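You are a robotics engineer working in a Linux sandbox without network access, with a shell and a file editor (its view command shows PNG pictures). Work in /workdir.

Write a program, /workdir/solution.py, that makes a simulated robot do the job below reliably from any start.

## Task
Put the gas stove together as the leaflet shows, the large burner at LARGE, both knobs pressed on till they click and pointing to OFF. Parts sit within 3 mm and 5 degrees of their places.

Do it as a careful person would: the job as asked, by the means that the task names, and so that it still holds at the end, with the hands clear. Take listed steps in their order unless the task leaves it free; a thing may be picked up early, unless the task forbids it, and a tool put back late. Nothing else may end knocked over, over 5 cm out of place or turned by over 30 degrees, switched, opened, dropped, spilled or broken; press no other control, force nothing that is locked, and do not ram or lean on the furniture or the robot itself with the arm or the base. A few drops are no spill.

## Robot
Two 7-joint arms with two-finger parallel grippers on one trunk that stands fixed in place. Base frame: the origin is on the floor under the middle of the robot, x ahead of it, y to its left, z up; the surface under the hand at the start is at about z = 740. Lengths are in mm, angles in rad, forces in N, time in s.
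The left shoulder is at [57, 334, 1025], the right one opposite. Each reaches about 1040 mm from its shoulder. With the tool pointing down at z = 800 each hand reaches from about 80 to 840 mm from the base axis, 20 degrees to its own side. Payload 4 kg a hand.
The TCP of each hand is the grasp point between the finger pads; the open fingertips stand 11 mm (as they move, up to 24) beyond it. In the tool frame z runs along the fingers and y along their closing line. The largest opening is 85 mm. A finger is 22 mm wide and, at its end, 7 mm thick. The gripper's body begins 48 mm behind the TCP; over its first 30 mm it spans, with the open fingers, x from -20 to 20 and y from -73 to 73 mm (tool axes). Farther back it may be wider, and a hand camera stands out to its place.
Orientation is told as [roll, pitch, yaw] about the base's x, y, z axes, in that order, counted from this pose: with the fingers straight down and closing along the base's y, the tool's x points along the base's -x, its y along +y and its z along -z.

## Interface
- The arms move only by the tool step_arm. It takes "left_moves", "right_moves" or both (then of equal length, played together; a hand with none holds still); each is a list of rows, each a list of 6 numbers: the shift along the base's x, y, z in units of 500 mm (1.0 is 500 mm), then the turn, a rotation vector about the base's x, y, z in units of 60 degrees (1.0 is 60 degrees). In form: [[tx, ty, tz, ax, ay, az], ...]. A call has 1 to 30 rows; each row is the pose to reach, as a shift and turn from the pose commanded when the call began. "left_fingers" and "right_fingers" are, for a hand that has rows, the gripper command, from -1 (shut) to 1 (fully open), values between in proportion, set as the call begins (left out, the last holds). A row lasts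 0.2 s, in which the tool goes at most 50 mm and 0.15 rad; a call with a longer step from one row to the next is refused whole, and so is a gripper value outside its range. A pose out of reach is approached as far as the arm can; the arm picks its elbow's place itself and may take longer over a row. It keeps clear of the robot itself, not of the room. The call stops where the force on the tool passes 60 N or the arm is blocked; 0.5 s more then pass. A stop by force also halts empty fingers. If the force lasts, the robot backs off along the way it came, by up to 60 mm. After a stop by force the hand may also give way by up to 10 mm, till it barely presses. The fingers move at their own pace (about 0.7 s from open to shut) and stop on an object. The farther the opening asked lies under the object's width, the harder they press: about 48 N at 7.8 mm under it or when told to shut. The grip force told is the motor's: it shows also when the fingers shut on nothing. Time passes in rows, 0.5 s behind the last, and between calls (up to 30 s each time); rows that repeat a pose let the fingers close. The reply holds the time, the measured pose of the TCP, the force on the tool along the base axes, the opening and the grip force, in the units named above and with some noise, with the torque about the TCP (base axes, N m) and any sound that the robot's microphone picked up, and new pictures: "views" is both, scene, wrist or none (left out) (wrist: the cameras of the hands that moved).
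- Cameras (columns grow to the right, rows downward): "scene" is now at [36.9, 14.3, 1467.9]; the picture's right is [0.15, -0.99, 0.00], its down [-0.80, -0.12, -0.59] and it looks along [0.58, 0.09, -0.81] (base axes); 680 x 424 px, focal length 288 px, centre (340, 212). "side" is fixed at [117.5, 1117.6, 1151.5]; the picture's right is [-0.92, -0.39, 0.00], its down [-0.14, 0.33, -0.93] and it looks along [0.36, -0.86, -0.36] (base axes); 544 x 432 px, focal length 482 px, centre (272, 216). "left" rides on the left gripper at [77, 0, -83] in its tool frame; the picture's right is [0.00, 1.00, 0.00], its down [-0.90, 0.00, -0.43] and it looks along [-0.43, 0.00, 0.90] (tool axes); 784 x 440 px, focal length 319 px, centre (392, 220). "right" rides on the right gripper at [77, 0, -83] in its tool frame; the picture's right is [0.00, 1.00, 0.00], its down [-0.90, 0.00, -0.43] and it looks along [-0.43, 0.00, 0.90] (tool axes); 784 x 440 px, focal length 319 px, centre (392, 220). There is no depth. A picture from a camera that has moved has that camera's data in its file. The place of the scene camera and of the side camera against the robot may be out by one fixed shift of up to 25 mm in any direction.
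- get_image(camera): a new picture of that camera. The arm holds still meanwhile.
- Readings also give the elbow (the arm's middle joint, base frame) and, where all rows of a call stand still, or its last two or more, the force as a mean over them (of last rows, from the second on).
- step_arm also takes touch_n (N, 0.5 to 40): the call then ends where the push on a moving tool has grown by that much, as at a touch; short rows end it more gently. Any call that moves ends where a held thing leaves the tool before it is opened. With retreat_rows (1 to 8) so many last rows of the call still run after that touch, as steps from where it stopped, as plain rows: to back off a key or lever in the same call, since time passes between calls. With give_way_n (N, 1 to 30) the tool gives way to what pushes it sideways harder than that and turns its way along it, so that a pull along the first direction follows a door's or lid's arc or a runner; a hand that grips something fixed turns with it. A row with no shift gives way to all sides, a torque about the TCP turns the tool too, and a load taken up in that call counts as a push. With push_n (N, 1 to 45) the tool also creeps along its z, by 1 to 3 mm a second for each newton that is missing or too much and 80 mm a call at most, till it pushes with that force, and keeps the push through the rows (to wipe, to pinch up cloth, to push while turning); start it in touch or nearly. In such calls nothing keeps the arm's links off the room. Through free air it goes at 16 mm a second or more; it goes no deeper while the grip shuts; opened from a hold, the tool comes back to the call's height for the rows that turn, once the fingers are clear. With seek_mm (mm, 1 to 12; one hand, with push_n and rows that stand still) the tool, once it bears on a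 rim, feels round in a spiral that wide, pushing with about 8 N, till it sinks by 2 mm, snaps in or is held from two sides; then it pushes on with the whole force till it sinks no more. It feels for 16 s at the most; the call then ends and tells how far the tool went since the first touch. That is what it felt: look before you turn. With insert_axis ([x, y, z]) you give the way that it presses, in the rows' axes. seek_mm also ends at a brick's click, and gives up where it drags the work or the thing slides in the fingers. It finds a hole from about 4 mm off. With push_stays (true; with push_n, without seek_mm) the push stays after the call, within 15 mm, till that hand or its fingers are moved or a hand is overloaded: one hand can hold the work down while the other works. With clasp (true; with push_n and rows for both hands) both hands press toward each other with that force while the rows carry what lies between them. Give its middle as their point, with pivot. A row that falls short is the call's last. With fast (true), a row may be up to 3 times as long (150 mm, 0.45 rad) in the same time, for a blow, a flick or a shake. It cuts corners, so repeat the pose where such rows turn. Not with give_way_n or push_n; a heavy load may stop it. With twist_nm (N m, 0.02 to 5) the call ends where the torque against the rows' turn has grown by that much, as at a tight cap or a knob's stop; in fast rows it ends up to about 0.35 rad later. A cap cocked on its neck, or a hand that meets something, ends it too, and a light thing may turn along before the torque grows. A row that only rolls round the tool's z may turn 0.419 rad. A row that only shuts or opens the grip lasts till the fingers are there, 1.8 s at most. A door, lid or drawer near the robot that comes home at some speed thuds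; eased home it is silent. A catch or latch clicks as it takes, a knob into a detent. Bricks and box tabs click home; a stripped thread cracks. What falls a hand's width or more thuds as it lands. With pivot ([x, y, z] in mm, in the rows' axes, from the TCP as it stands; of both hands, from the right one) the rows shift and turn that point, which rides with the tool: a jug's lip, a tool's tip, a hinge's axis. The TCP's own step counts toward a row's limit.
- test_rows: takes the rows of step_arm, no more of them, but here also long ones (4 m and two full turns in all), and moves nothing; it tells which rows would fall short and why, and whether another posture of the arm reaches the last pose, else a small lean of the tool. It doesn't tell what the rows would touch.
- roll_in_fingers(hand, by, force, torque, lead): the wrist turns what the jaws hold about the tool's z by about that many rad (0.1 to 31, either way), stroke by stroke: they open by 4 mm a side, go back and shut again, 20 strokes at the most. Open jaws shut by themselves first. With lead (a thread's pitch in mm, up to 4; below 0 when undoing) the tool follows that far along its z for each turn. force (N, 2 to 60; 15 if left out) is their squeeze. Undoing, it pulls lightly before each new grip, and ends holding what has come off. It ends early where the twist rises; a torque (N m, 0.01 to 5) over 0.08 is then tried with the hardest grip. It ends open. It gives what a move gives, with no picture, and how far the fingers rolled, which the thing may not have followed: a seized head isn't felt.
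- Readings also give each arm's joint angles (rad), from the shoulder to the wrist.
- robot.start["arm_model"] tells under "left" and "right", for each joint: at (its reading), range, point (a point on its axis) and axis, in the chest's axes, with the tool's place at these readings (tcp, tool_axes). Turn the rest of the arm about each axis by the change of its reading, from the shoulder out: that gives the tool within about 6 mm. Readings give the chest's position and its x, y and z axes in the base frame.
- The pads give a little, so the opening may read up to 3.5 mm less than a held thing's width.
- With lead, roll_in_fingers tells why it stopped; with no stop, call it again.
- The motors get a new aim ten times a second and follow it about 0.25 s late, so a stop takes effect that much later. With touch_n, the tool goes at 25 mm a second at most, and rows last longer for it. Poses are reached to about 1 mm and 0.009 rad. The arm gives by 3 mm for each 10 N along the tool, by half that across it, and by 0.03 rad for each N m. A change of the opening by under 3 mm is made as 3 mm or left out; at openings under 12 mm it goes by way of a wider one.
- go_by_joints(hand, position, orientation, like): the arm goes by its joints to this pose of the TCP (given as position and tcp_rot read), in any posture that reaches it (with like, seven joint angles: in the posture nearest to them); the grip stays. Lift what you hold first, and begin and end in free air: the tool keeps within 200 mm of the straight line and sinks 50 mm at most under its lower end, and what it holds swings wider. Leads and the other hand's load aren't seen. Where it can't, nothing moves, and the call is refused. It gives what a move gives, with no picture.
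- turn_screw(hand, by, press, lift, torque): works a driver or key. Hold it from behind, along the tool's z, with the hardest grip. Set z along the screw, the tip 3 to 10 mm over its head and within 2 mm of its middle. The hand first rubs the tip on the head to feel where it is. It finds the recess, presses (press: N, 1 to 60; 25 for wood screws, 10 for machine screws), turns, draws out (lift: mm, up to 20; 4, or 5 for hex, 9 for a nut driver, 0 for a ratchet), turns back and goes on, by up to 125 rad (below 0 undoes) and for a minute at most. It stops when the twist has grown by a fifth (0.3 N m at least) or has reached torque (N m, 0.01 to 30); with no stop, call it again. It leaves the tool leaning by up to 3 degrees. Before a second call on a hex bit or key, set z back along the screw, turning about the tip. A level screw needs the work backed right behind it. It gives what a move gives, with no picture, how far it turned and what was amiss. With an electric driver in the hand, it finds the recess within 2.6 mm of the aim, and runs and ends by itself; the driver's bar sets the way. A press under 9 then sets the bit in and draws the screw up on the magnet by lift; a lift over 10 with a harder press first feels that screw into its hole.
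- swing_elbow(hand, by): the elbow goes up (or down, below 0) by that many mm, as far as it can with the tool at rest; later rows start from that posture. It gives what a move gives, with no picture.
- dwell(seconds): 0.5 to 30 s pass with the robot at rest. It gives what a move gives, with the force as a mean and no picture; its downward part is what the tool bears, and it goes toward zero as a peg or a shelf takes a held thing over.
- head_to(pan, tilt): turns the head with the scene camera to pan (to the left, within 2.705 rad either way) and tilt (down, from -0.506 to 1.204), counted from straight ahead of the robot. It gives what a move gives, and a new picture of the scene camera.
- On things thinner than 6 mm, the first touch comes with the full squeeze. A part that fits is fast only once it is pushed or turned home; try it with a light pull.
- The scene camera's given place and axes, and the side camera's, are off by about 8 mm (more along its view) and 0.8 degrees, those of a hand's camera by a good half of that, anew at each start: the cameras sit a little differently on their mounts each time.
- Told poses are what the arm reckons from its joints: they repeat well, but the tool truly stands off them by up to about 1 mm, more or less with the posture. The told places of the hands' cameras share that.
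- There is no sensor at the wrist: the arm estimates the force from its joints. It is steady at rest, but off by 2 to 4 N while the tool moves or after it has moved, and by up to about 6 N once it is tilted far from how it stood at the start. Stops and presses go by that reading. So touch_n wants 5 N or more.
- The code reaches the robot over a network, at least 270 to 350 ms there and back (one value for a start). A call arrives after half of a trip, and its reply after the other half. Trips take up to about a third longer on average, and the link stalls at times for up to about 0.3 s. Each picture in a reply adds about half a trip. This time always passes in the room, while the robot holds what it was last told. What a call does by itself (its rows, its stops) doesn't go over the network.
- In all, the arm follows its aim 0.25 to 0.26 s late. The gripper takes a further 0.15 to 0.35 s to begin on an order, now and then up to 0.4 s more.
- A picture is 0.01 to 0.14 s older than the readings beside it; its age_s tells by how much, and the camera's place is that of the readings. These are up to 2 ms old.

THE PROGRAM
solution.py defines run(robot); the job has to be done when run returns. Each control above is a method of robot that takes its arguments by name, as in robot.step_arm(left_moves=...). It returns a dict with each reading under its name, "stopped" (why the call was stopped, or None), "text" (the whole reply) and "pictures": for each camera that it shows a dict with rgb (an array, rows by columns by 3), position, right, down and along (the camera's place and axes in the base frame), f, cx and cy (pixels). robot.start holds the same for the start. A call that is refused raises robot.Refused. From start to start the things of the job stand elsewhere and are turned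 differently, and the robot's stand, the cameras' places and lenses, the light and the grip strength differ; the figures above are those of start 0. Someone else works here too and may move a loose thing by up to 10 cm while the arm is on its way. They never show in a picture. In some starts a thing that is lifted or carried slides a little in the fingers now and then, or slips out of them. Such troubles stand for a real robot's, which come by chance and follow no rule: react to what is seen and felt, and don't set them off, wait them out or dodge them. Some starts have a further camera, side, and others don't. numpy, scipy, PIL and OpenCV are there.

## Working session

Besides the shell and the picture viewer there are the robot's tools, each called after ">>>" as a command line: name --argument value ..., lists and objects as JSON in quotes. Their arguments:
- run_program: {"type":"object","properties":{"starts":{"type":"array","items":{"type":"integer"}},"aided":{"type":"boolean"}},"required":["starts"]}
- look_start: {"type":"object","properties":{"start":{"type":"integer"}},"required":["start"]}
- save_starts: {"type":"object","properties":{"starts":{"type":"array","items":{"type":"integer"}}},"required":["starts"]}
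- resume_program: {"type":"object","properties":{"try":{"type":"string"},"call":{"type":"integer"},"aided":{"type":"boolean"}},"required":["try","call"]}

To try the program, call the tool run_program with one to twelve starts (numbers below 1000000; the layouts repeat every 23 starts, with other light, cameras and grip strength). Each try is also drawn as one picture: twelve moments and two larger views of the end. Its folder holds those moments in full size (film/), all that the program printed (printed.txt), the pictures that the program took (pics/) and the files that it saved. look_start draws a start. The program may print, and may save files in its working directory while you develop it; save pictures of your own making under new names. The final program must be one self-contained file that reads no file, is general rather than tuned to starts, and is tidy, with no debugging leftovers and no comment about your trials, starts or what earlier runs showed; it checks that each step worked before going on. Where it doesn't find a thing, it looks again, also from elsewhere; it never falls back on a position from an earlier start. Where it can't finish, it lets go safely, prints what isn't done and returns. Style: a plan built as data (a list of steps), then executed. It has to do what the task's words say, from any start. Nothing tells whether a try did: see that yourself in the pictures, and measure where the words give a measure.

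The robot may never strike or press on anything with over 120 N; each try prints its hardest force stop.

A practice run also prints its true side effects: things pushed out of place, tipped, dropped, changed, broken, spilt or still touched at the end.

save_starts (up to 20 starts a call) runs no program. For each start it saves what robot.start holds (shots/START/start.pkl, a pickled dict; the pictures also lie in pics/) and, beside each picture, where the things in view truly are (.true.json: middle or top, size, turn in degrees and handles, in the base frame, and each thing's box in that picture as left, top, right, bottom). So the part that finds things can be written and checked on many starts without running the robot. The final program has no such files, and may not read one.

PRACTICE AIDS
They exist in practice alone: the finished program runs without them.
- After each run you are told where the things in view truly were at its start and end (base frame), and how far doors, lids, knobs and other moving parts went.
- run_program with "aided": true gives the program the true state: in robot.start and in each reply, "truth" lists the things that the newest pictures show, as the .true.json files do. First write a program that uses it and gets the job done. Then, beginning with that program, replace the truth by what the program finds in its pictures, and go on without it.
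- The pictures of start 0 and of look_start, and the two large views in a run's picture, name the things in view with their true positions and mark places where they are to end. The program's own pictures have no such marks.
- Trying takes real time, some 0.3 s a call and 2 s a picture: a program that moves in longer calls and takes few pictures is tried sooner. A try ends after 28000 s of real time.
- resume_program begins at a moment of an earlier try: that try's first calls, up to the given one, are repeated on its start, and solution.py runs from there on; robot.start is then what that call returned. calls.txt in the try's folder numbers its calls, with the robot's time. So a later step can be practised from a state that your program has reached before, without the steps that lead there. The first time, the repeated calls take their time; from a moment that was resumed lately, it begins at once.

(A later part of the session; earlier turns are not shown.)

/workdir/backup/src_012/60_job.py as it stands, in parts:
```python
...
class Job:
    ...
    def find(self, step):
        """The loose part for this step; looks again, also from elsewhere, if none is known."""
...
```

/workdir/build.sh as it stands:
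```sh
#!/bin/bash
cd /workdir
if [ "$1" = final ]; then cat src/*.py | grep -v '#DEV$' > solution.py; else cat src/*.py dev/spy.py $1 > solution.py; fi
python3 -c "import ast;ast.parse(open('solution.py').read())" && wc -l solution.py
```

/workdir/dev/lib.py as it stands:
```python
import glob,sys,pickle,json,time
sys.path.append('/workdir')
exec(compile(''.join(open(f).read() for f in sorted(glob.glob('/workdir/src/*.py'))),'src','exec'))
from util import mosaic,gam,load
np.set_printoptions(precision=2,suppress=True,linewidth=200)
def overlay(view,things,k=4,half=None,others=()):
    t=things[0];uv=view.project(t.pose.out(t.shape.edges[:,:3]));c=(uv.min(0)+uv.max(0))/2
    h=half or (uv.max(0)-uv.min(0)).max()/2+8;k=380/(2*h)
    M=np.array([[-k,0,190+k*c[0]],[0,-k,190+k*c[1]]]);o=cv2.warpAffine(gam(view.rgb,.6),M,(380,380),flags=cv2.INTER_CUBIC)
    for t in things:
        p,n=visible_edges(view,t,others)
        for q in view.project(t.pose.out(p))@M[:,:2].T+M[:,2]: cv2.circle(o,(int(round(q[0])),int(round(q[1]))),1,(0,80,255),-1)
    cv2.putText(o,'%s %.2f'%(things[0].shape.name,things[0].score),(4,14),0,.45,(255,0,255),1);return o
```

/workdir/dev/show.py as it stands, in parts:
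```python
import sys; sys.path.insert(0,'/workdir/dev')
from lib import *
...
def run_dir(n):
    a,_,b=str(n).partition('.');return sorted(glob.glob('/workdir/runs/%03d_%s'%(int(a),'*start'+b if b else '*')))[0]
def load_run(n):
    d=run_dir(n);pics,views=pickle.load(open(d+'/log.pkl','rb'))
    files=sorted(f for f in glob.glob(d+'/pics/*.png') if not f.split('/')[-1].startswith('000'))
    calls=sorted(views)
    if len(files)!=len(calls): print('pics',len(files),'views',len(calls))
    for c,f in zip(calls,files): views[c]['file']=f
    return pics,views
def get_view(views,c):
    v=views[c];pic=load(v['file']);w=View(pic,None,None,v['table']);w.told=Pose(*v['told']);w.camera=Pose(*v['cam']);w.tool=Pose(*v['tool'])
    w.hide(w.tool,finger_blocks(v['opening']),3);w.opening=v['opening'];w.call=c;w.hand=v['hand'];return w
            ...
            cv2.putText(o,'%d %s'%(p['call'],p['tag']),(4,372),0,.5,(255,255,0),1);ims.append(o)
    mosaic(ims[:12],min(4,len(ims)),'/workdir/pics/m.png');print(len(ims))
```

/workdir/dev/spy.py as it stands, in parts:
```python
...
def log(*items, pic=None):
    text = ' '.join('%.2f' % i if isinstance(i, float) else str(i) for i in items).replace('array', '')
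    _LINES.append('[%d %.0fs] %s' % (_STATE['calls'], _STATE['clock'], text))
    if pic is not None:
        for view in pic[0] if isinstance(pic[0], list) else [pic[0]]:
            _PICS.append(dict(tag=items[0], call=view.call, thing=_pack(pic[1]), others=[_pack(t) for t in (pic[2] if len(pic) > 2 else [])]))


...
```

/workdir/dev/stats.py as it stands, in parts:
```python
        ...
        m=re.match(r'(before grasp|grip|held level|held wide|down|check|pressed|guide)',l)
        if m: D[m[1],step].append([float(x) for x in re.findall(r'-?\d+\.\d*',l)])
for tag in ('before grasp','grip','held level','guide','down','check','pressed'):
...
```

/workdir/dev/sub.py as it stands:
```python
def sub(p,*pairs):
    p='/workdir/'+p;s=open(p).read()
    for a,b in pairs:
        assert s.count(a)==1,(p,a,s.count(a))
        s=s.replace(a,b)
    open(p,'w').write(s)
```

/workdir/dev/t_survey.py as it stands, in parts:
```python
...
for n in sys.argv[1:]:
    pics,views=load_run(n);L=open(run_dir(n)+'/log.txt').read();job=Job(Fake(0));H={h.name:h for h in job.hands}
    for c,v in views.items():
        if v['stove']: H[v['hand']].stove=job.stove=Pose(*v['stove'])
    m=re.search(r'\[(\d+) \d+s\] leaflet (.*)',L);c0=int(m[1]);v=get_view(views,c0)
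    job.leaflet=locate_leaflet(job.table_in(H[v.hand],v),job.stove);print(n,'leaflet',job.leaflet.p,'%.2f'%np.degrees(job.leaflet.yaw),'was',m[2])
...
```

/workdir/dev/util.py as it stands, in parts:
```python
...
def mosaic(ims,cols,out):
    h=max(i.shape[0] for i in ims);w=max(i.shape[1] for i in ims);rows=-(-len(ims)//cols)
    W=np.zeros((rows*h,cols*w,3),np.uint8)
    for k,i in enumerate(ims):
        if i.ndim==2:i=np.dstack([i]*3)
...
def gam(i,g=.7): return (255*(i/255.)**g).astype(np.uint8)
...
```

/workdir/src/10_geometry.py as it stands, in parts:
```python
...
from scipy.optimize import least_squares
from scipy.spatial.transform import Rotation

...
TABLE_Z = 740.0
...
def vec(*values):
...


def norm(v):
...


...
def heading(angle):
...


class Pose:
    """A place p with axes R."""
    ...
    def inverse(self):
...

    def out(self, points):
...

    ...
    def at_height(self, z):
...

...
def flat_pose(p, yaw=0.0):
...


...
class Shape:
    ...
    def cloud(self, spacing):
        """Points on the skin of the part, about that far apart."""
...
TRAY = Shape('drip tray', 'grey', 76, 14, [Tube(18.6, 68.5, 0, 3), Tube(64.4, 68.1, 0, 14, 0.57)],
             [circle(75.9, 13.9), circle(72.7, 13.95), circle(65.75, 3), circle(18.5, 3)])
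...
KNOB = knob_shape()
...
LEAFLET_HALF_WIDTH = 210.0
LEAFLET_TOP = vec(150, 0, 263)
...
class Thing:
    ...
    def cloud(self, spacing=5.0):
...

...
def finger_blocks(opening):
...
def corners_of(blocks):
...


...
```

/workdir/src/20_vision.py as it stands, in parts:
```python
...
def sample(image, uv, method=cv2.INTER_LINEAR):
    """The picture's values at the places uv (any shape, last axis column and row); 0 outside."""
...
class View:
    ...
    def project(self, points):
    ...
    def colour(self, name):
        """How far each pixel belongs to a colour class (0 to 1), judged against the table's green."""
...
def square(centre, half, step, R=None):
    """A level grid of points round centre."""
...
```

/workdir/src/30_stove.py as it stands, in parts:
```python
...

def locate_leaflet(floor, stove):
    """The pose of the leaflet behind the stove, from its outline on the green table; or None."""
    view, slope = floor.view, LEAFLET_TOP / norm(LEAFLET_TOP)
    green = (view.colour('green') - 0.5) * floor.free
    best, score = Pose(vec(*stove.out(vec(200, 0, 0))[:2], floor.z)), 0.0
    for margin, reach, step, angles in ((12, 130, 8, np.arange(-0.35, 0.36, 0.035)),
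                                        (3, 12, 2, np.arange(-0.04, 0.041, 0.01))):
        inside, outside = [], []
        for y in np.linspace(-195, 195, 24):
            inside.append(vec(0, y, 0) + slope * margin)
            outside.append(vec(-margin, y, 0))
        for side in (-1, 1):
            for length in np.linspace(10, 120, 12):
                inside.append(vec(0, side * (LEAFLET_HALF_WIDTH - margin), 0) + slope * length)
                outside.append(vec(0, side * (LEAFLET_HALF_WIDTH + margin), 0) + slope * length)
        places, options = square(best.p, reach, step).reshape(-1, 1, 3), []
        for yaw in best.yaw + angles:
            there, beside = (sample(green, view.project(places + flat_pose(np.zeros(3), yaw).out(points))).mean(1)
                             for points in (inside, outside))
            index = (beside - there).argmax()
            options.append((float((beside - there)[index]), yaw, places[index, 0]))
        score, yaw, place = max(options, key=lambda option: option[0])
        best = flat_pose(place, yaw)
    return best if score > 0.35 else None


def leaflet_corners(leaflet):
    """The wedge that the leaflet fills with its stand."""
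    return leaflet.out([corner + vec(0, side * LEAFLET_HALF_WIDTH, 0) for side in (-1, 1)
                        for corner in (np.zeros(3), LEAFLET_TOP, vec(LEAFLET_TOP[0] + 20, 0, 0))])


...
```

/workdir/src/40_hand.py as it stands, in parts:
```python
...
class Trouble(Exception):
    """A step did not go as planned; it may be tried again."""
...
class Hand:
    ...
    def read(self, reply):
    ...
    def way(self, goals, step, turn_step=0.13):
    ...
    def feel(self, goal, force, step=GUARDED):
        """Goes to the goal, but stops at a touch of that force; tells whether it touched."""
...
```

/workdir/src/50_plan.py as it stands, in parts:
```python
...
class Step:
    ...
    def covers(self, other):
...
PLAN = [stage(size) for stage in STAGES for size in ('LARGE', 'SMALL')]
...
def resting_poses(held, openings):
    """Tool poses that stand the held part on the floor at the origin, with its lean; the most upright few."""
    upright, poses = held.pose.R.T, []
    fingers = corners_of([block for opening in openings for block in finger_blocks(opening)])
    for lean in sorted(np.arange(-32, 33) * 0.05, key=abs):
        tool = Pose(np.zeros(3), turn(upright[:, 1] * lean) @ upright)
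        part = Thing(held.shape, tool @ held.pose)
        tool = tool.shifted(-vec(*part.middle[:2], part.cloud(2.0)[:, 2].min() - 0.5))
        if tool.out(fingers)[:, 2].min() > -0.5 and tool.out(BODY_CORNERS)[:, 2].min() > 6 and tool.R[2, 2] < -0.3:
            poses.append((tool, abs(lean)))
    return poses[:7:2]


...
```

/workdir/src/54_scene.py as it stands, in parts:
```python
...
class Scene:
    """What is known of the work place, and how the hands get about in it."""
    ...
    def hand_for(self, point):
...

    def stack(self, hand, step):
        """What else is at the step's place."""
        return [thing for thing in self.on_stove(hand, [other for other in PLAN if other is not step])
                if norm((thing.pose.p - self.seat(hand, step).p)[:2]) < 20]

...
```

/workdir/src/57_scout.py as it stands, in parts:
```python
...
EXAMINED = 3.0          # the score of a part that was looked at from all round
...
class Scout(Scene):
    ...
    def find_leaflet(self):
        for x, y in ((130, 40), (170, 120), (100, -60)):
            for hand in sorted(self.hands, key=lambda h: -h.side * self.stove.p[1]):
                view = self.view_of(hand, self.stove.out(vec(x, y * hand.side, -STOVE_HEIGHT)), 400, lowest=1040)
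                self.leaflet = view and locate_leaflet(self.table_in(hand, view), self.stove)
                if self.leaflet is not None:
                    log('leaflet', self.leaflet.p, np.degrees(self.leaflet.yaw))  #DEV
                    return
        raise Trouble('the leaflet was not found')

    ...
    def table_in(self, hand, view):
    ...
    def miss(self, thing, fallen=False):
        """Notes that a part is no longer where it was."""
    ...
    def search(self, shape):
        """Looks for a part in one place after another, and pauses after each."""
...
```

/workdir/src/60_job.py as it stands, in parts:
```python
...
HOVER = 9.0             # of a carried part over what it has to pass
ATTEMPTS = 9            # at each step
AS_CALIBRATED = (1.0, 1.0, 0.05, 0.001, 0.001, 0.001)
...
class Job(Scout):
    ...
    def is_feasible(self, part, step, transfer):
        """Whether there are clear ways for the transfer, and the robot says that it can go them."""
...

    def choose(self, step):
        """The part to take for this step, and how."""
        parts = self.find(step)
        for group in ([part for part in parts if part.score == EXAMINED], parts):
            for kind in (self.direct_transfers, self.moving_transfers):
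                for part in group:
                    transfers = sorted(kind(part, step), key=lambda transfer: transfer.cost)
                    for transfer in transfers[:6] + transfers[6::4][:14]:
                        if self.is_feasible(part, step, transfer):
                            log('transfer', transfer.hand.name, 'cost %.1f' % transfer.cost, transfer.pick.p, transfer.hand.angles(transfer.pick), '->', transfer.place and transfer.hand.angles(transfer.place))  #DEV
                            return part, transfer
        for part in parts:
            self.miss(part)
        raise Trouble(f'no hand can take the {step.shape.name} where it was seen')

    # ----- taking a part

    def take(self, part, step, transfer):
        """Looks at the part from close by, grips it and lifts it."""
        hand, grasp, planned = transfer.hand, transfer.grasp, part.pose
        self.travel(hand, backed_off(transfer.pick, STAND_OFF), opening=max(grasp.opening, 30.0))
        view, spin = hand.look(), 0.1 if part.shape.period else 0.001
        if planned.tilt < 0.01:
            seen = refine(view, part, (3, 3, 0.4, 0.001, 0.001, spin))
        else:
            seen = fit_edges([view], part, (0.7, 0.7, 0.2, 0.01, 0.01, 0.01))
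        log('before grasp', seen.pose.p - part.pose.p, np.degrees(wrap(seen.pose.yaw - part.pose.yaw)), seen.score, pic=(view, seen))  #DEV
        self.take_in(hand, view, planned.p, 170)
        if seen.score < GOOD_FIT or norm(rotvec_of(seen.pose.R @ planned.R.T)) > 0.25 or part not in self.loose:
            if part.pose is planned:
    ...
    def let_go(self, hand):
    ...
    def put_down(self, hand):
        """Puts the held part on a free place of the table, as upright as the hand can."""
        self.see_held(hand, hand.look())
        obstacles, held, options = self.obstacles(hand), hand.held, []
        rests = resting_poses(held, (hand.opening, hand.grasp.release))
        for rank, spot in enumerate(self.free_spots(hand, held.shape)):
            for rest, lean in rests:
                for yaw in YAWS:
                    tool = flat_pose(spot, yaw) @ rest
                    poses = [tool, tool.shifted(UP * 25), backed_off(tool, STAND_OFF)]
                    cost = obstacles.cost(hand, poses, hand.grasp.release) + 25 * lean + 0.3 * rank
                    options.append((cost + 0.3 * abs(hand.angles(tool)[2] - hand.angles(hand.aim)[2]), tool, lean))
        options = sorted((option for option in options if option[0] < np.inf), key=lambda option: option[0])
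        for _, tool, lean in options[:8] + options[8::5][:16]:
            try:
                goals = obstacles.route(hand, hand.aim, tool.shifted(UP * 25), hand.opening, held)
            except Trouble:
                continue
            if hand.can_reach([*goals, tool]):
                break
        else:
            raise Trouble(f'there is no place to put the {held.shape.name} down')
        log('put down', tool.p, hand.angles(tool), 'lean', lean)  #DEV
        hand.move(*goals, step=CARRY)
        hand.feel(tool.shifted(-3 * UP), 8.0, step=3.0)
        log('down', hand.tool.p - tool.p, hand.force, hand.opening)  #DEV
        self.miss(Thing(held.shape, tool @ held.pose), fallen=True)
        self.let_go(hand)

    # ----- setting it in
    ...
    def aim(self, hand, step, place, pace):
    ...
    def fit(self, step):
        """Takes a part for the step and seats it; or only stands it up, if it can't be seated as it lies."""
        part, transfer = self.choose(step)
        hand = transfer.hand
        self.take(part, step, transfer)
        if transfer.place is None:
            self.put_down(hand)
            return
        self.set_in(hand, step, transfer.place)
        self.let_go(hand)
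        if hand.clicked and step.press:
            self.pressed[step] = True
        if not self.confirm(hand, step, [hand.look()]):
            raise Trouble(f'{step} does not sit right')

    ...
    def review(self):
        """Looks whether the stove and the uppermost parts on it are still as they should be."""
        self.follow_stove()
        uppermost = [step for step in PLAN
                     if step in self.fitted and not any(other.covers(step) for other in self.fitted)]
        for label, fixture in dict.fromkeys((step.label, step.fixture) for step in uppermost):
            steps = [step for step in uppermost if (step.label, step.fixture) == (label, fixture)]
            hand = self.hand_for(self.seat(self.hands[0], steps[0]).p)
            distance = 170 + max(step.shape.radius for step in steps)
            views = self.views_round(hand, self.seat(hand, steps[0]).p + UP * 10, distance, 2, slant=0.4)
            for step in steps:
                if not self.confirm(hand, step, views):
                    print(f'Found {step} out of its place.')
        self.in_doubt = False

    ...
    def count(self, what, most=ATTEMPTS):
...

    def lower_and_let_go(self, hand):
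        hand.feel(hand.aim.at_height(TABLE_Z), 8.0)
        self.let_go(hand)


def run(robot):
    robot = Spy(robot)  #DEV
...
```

```bash
cd /workdir; cat dev/util.py; cat > dev/t_leaf.py <<'E'
import sys; sys.path.insert(0,'/workdir/dev')
from show import *
import re
ims=[]
for n in sys.argv[1:]:
    d=run_dir(n);pics,views=load_run(n)
    line=[l for l in open(d+'/log.txt') if '] leaflet' in l][0]
    call=int(line[1:].split()[0]);nums=[float(x) for x in re.findall(r'-?\d+\.\d*',line.split('leaflet')[1])]
    v=get_view(views,call);leaf=flat_pose(nums[:3],np.radians(nums[3]))
    im=gam(v.rgb,.7).copy()
    cs=v.project(leaflet_corners(leaf))
    for a,b in ((0,1),(0,3),(3,4),(1,4)): cv2.line(im,tuple(cs[a].astype(int).tolist()),tuple(cs[b].astype(int).tolist()),(255,0,0),1)
    cv2.putText(im,n,(4,14),0,.5,(255,0,255),1)
    ims.append(cv2.resize(im,None,fx=.8,fy=.8,interpolation=cv2.INTER_AREA))
mosaic(ims,2,'/workdir/pics/m.png')
E
python3 dev/t_leaf.py 15.10 15.11 15.8 12.7 12.3 13.9
```

```text
import json,numpy as np,cv2
from PIL import Image
def load(f):
    c=json.load(open(f[:-4]+'.json'));c={k:np.array(v) if isinstance(v,list) else v for k,v in c.items()}
    c['rgb']=np.array(Image.open(f).convert('RGB'));return c
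def ray(c,u,v): 
    d=c['along']+c['right']*(u-c['cx'])/c['f']+c['down']*(v-c['cy'])/c['f'];return d/np.linalg.norm(d)
def proj(c,P):
    d=np.asarray(P,float)-c['position'];z=d@c['along']
    return np.stack([c['cx']+c['f']*(d@c['right'])/z,c['cy']+c['f']*(d@c['down'])/z],-1)
def tri(obs):
    A=np.zeros((3,3));b=np.zeros(3)
    for c,u,v in obs:
        d=ray(c,u,v);M=np.eye(3)-np.outer(d,d);A+=M;b+=M@c['position']
    return np.linalg.solve(A,b)
def mosaic(ims,cols,out):
    h=max(i.shape[0] for i in ims);w=max(i.shape[1] for i in ims);rows=-(-len(ims)//cols)
    W=np.zeros((rows*h,cols*w,3),np.uint8)
    for k,i in enumerate(ims):
        if i.ndim==2:i=np.dstack([i]*3)
        W[k//cols*h:k//cols*h+i.shape[0],k%cols*w:k%cols*w+i.shape[1]]=i
    Image.fromarray(W).save(out)
def gam(i,g=.7): return (255*(i/255.)**g).astype(np.uint8)
def ortho(c,z,x0,x1,y0,y1,res):
    X,Y=np.meshgrid(np.arange(x1,x0,-res),np.arange(y1,y0,-res),indexing='ij')
    uv=proj(c,np.stack([X,Y,np.full_like(X,z)],-1).astype(float)).astype(np.float32)
    return cv2.remap(c['rgb'],uv[...,0]-.5,uv[...,1]-.5,cv2.INTER_LINEAR)
```

View /workdir/pics/m.png

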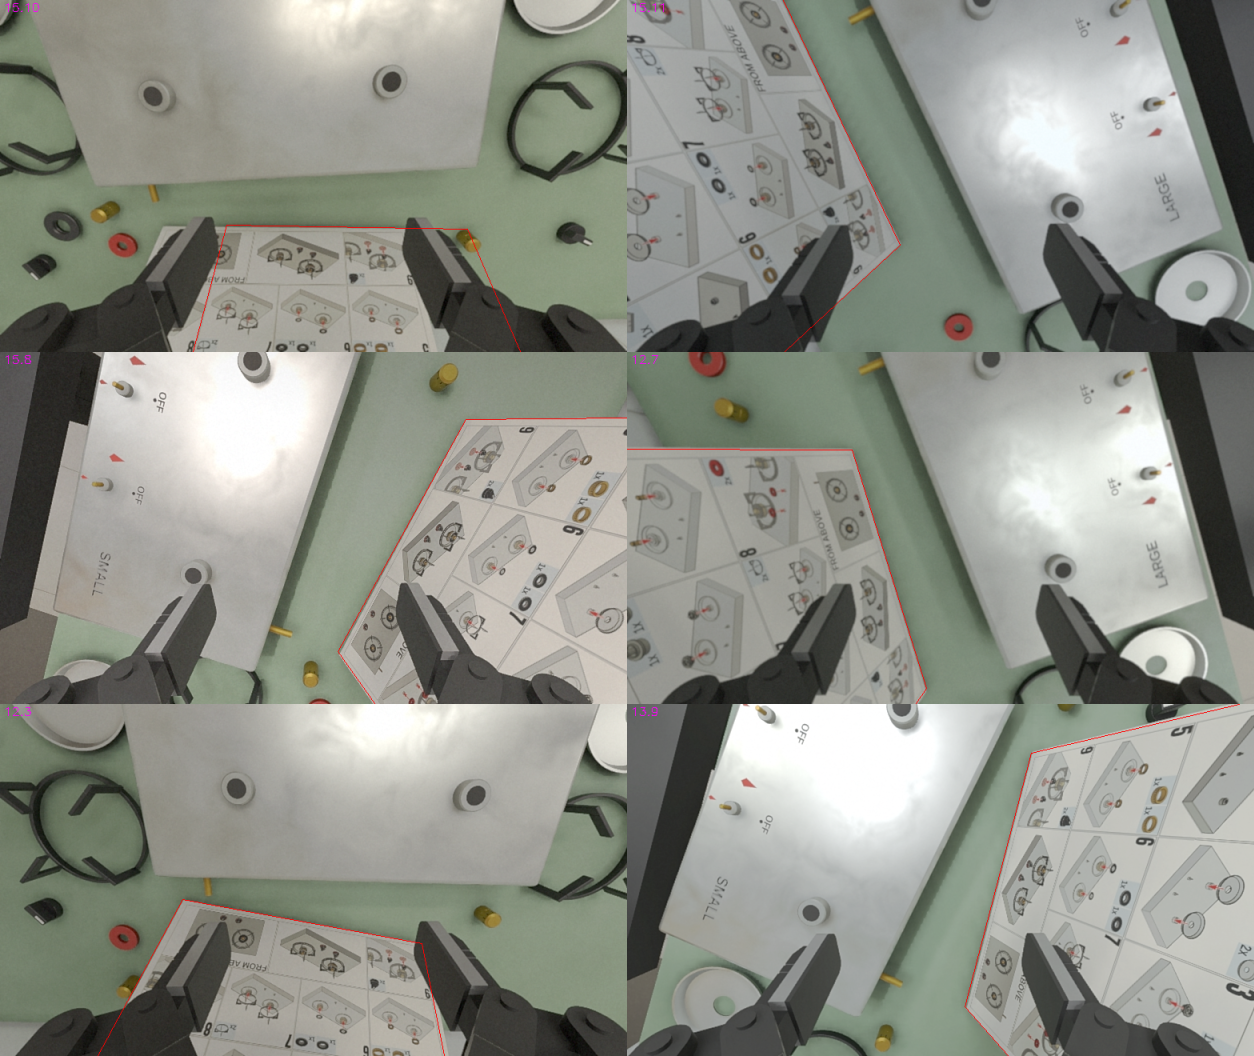

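```bash
cd /workdir; cat > /tmp/e1.py <<'E'
import sys; sys.path.insert(0,'/workdir/dev')
from sub import sub
s=open('/workdir/src/30_stove.py').read()
a=s.index('def locate_leaflet'); b=s.index('def leaflet_corners')
s=s[:a]+'''def leaflet_contrast(floors, places, yaw, margin):
    """For each place of the leaflet and each point of its foot and sides, how much greener it is outside than in."""
    slope = LEAFLET_TOP / norm(LEAFLET_TOP)
    foot = [(vec(0, y, 0) + slope * margin, vec(-margin, y, 0)) for y in np.linspace(-195, 195, 24)]
    sides = [[vec(0, side * (LEAFLET_HALF_WIDTH + beyond), 0) + slope * length for beyond in (-margin, margin)]
             for side in (-1, 1) for length in np.linspace(10, 120, 12)]
    points = places[:, None, None] + flat_pose(np.zeros(3), yaw).out(foot + sides)
    green = np.array([sample((floor.view.colour('green') - 0.5) * floor.free, floor.view.project(points))
                      for floor in floors])
    return green[..., 1] - green[..., 0]


def locate_leaflet(floors, stove):
    """The pose of the leaflet behind the stove; None unless its foot and a side show against the green table."""
    best = Pose(vec(*stove.out(vec(220, 0, 0))[:2], floors[0].z))
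    for margin, reach, step, angles in ((12, 160, 8, np.arange(-0.35, 0.36, 0.035)),
                                        (3, 12, 2, np.arange(-0.04, 0.041, 0.01))):
        places, yaws = square(best.p, reach, step).reshape(-1, 3), best.yaw + angles
        scores = np.array([leaflet_contrast(floors, places, yaw, margin).mean((0, 2)) for yaw in yaws])
        row, column = np.unravel_index(scores.argmax(), scores.shape)
        best = flat_pose(places[column], yaws[row])
    foot, sides = (leaflet_contrast(floors, best.p[None], best.yaw, 6).max(0) > 0.9).reshape(2, -1).sum(1)
    log('leaflet support', foot, sides)  #DEV
    return best if foot >= 10 and sides >= 7 else None


'''+s[b:]
open('/workdir/src/30_stove.py','w').write(s)
sub('src/57_scout.py',('''        for x, y in ((130, 40), (170, 120), (100, -60)):
''','''        floors = []
        for x, y in ((130, 40), (190, 200), (100, -60)):
'''),('''                self.leaflet = view and locate_leaflet(self.table_in(hand, view), self.stove)
''','''                floors += [self.table_in(hand, view)] if view is not None else []
                self.leaflet = view and locate_leaflet(floors, self.stove)
'''))
E
python3 /tmp/e1.py
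cat > dev/t_leaf.py <<'E'
import sys; sys.path.insert(0,'/workdir/dev')
from show import *
import re, lib
lib.log=print
for n in sys.argv[1:]:
    d=run_dir(n);pics,views=load_run(n)
    line=[l for l in open(d+'/log.txt') if re.search(r'\] leaflet \[',l)][0]
    call=int(line[1:].split()[0]);nums=[float(x) for x in re.findall(r'-?\d+\.\d*',line.split('leaflet')[1])]
    calls=sorted(views);i=calls.index(call)
    sc=Scene.__new__(Scout);sc.leaflet=None
    floors=[]
    for c in calls[i:i+7:3]:
        v=get_view(views,c);st=Pose(*views[c]['stove']);sc.stove_for=lambda h:st
        floors.append(sc.table_in(None,v));t=time.time()
        leaf=locate_leaflet(floors,st)
        print(n,len(floors),nums,leaf and (leaf.p,round(np.degrees(leaf.yaw),1)),round(time.time()-t,1))
        if leaf: break
E
python3 dev/t_leaf.py 15.10 15.11 15.8 12.7 12.3 13.9 12.0 12.5 12.6 14.4
```

```text
leaflet support 19 1
15.10 1 [756.34, 145.88, 740.14, -3.15] None 0.2
leaflet support 13 4
15.10 2 [756.34, 145.88, 740.14, -3.15] None 0.3
leaflet support 24 4
15.10 3 [756.34, 145.88, 740.14, -3.15] None 0.5
leaflet support 22 11
15.11 1 [718.65, -78.7, 740.14, -2.01] (array([718.2 , -80.36, 740.14]), np.float64(-1.4)) 0.2
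leaflet support 24 19
15.8 1 [760.49, -68.2, 739.54, -5.73] (array([760.48, -69.51, 739.54]), np.float64(-5.4)) 0.2
leaflet support 24 13
12.7 1 [702.48, 130.64, 739.85, -7.45] (array([702.45, 131.36, 739.85]), np.float64(-7.7)) 0.2
leaflet support 23 12
12.3 1 [745.39, -102.67, 740.14, -10.03] (array([ 745.39, -104.57,  740.14]), np.float64(-10.0)) 0.2
leaflet support 24 19
13.9 1 [684.84, -69.26, 739.84, 9.74] (array([684.81, -68.67, 739.84]), np.float64(9.7)) 0.2
leaflet support 24 24
12.0 1 [723.17, 121.22, 739.93, 2.01] (array([722.45, 121.44, 739.93]), np.float64(2.0)) 0.2
leaflet support 24 8
12.5 1 [707.71, 54.82, 739.07, -4.01] (array([707.  ,  54.07, 739.07]), np.float64(-3.4)) 0.2
leaflet support 23 12
12.6 1 [640.36, -8.2, 740.27, -0.57] (array([638.47,  -7.03, 740.27]), np.float64(-0.6)) 0.2
leaflet support 21 4
14.4 1 [721.61, -63.56, 740.84, -4.01] None 0.2
leaflet support 24 5
14.4 2 [721.61, -63.56, 740.84, -4.01] None 0.3
leaflet support 24 2
14.4 3 [721.61, -63.56, 740.84, -4.01] None 0.5
```

```bash
cd /workdir; cat > /tmp/v.py <<'E'
import sys; sys.path.insert(0,'/workdir/dev')
from show import *
import re, lib
lib.log=print
ims=[]
for n in sys.argv[1:]:
    d=run_dir(n);pics,views=load_run(n)
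    line=[l for l in open(d+'/log.txt') if re.search(r'\] leaflet \[',l)][0]
    call=int(line[1:].split()[0]);nums=[float(x) for x in re.findall(r'-?\d+\.\d*',line.split('leaflet')[1])]
    calls=sorted(views);i=calls.index(call)
    sc=Scene.__new__(Scout);sc.leaflet=None
    for c in calls[i:i+7:3]:
        v=get_view(views,c);st=Pose(*views[c]['stove']);sc.stove_for=lambda h:st
        fl=sc.table_in(None,v)
        im=gam(v.rgb,.7).copy();im[fl.free==0]//=2;im[(v.colour('green')*fl.free)>0.5,1]=220
        ims.append(cv2.resize(im,None,fx=.55,fy=.55,interpolation=cv2.INTER_AREA))
mosaic(ims,3,'/workdir/pics/m.png')
E
python3 /tmp/v.py 15.10 14.4 12.5
```

```text
(no output)
```

View /workdir/pics/m.png

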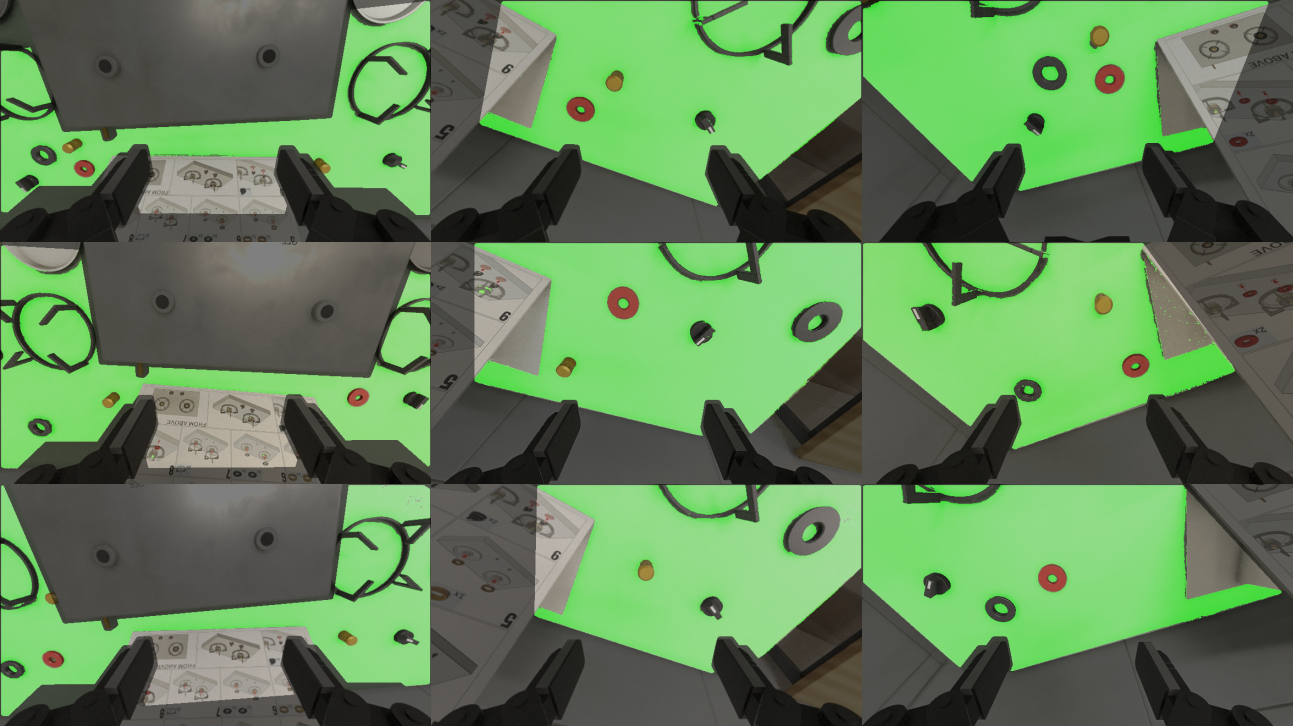

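```bash
cd /workdir; cat > /tmp/e1.py <<'E'
import sys; sys.path.insert(0,'/workdir/dev')
from sub import sub
sub('src/30_stove.py',('''+ slope * length for beyond in (-margin, margin)]
             for side in (-1, 1) for length in np.linspace(10, 120, 12)]''','''+ edge * length for beyond in (-margin, margin)]
             for side in (-1, 1) for edge in (slope, heading(0)) for length in np.linspace(10, 120, 12)]'''),
('''    foot, sides = (leaflet_contrast(floors, best.p[None], best.yaw, 6).max(0) > 0.9).reshape(2, -1).sum(1)
    log('leaflet support', foot, sides)  #DEV
    return best if foot >= 10 and sides >= 7 else None''','''    foot, *sides = (leaflet_contrast(floors, best.p[None], best.yaw, 6).max(0) > 0.9).reshape(3, -1).sum(1)
    log('leaflet support', foot, sides)  #DEV
    return best if foot >= 10 and max(sides) >= 8 else None'''))
E
python3 /tmp/e1.py; python3 dev/t_leaf.py 15.10 15.11 15.8 12.7 12.3 13.9 12.0 12.5 12.6 14.4 | sed 's/np.int64//g; s/np.float64//g'
```

```text
leaflet support 16 [(1), (0)]
15.10 1 [756.34, 145.88, 740.14, -3.15] None 0.3
leaflet support 19 [(2), (14)]
15.10 2 [756.34, 145.88, 740.14, -3.15] (array([748.41,  36.7 , 740.14]), (-3.7)) 0.5
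leaflet support 22 [(0), (12)]
15.11 1 [718.65, -78.7, 740.14, -2.01] (array([718.2 , -80.36, 740.14]), (-1.4)) 0.3
leaflet support 24 [(7), (12)]
15.8 1 [760.49, -68.2, 739.54, -5.73] (array([760.48, -69.51, 739.54]), (-5.4)) 0.3
leaflet support 24 [(14), (0)]
12.7 1 [702.48, 130.64, 739.85, -7.45] (array([704.45, 127.36, 739.85]), (-7.7)) 0.3
leaflet support 22 [(13), (0)]
12.3 1 [745.39, -102.67, 740.14, -10.03] (array([ 745.39, -104.57,  740.14]), (-9.7)) 0.3
leaflet support 24 [(7), (12)]
13.9 1 [684.84, -69.26, 739.84, 9.74] (array([684.81, -68.67, 739.84]), (9.7)) 0.3
leaflet support 24 [(12), (12)]
12.0 1 [723.17, 121.22, 739.93, 2.01] (array([722.45, 121.44, 739.93]), (2.0)) 0.3
leaflet support 24 [(3), (5)]
12.5 1 [707.71, 54.82, 739.07, -4.01] None 0.3
leaflet support 24 [(2), (17)]
12.5 2 [707.71, 54.82, 739.07, -4.01] (array([707.  ,  56.07, 739.07]), (-3.4)) 0.6
leaflet support 23 [(13), (0)]
12.6 1 [640.36, -8.2, 740.27, -0.57] (array([638.47,  -7.03, 740.27]), (-0.6)) 0.3
leaflet support 21 [(3), (1)]
14.4 1 [721.61, -63.56, 740.84, -4.01] None 0.3
leaflet support 24 [(3), (14)]
14.4 2 [721.61, -63.56, 740.84, -4.01] (array([722.46, -63.8 , 740.84]), (-3.4)) 0.6
```

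```bash
cd /workdir; cat > /tmp/e2.py <<'E'
import sys; sys.path.insert(0,'/workdir/dev')
from sub import sub
sub('src/50_plan.py',('''    """Tool poses that stand the held part on the floor at the origin, with its lean; the most upright few."""
    upright, poses = held.pose.R.T, []
    fingers = corners_of([block for opening in openings for block in finger_blocks(opening)])
    for lean in sorted(np.arange(-32, 33) * 0.05, key=abs):
''','''    """Tool poses that rest the held part on the floor at the origin, with its lean.

    They are the most upright few from which it falls on its foot, and the one that is most nearly upside down.
    """
    upright, poses = held.pose.R.T, []
    fingers = corners_of([block for opening in openings for block in finger_blocks(opening)])
    for lean in sorted(np.linspace(-np.pi, np.pi, 127), key=abs):
'''),('''    return poses[:7:2]
''','''    return [pose for pose in poses[:7:2] if pose[1] < 1.3] + [pose for pose in poses[-1:] if pose[1] >= 1.3]
'''))
sub('src/54_scene.py',('''    def stack(self, hand, step):''','''    def uppermost(self):
        """The steps whose fitted parts nothing else rests on."""
        return [step for step in PLAN if step in self.fitted and not any(other.covers(step) for other in self.fitted)]

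    def stack(self, hand, step):'''))
s=open('/workdir/src/60_job.py').read()
a=s.index('    def choose(self, step):'); b=s.index('    # ----- taking a part')
s=s[:a]+'''    def best_transfer(self, kind, part, step):
        transfers = sorted(kind(part, step), key=lambda transfer: transfer.cost)
        return next((t for t in transfers[:6] + transfers[6::4][:14] if self.is_feasible(part, step, t)), None)

    def choose(self, step, parts):
        """Which of the parts to take for this step, and how; None if there is no way."""
        in_turn = all(map(self.is_done, PLAN[:PLAN.index(step)]))
        for group in ([part for part in parts if part.score == EXAMINED], parts if in_turn else []):
            for kind in (self.direct_transfers, self.moving_transfers) if in_turn else (self.moving_transfers,):
                for part in group:
                    transfer = self.best_transfer(kind, part, step)
                    if transfer is not None:
                        return part, transfer
        return None

    def make_room(self, part, step):
        """Takes the nearest other part away from one that the fingers can't get at; tells whether it did."""
        stove = self.hand_for(part.middle).stove
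        others = [(thing, step) for thing in self.loose if thing is not part]
        others += [(Thing(other.shape, stove @ self.fitted[other].pose, EXAMINED), other)
                   for other in self.uppermost() if other.shape not in (TRAY, KNOB)]
        gaps = [cdist(part.cloud(), thing.cloud()).min() for thing, _ in others]
        for gap, (thing, its_step) in sorted(zip(gaps, others), key=lambda pair: pair[0]):
            if gap > 40:
                break
            if its_step is not step:
                del self.fitted[its_step]
                self.loose.append(thing)
            transfer = self.best_transfer(self.moving_transfers, thing, its_step)
            if transfer is not None:
                print(f'Moving the {thing.shape.name} to get at the {part.shape.name}.')
                self.take(thing, its_step, transfer)
                self.put_down(transfer.hand)
                return True
            if its_step is not step:
                self.loose.remove(thing)
                self.fitted[its_step] = Thing(thing.shape, stove.inverse() @ thing.pose)
        return False

'''+s[b:]
open('/workdir/src/60_job.py','w').write(s)
sub('src/10_geometry.py',('from scipy.spatial.transform','from scipy.spatial.distance import cdist\nfrom scipy.spatial.transform'))
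sub('src/60_job.py',
('''        hand, grasp, planned = transfer.hand, transfer.grasp, part.pose
''','''        hand, grasp, planned = transfer.hand, transfer.grasp, part.pose
        log('transfer', transfer.hand.name, part.shape.name, 'cost %.1f' % transfer.cost, transfer.pick.p, transfer.hand.angles(transfer.pick), '->', transfer.place and transfer.hand.angles(transfer.place))  #DEV
'''),
('''        else:
            raise Trouble(f'there is no place to put the {held.shape.name} down')
''','''        else:
            self.lower_and_let_go(hand)
            return
'''),
('''        self.miss(Thing(held.shape, tool @ held.pose), fallen=True)
        self.let_go(hand)
''','''        part = Thing(held.shape, tool @ held.pose, EXAMINED)
        if min(lean, np.pi - lean) < 0.03:
            self.loose.append(part)
        else:
            self.miss(part)
        self.let_go(hand)

    def lower_and_let_go(self, hand):
        """Puts the held part down on whatever is under it."""
        log('lower and let go')  #DEV
        hand.feel(hand.aim.at_height(TABLE_Z), 8.0)
        self.miss(Thing(hand.held.shape, hand.tool @ hand.held.pose), fallen=True)
        self.let_go(hand)
'''),
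('''        part, transfer = self.choose(step)
        hand = transfer.hand
''','''        parts = self.find(step)
        while (choice := self.choose(step, parts)) is None:
            self.count(step)
            if parts[0].score != EXAMINED or not self.make_room(parts[0], step):
                self.miss(parts[0], fallen=True)
                raise Trouble(f'no hand can take the {step.shape.name} where it was seen')
        part, transfer = choice
        hand = transfer.hand
'''),
('''        uppermost = [step for step in PLAN
                     if step in self.fitted and not any(other.covers(step) for other in self.fitted)]
''','''        uppermost = self.uppermost()
'''),
('''    def lower_and_let_go(self, hand):
        hand.feel(hand.aim.at_height(TABLE_Z), 8.0)
        self.let_go(hand)


def run''','''
def run'''),
('ATTEMPTS = 9 ','ATTEMPTS = 12'))
E
python3 /tmp/e2.py; grep -n "ATTEMPTS =" src/*.py; tail -45 src/60_job.py | head -30; ./build.sh
```

```text
src/60_job.py:9:ATTEMPTS = 12           # at each step
                log('TROUBLE', trouble)  #DEV
                self.count('troubles', 8 * ATTEMPTS)

    def count(self, what, most=ATTEMPTS):
        self.attempts[what] += 1
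        if self.attempts[what] > most:
            raise Unfinished(f'too many attempts: {what}')

    def get_ready(self):
        for _ in range(3):
            try:
                return self.prepare()
            except (Trouble, self.robot.Refused) as trouble:
                print(f'Getting ready: {trouble}.')
                for hand in self.hands:
                    hand.move(hand.aim.at_height(max(hand.aim.p[2], 980)), step=20.0)
        raise Unfinished('the work place could not be made out')

    def leave(self):
        """Puts down whatever is still held and takes the hands away."""
        for hand in self.hands:
            for action in (self.put_down, self.lower_and_let_go, self.rest):
                try:
                    if self.stove is not None and (hand.held is not None or action == self.rest):
                        action(hand)
                except (Trouble, self.robot.Refused) as trouble:
                    print(f'Leaving: {trouble}.')


def run(robot):
2340 solution.py
```

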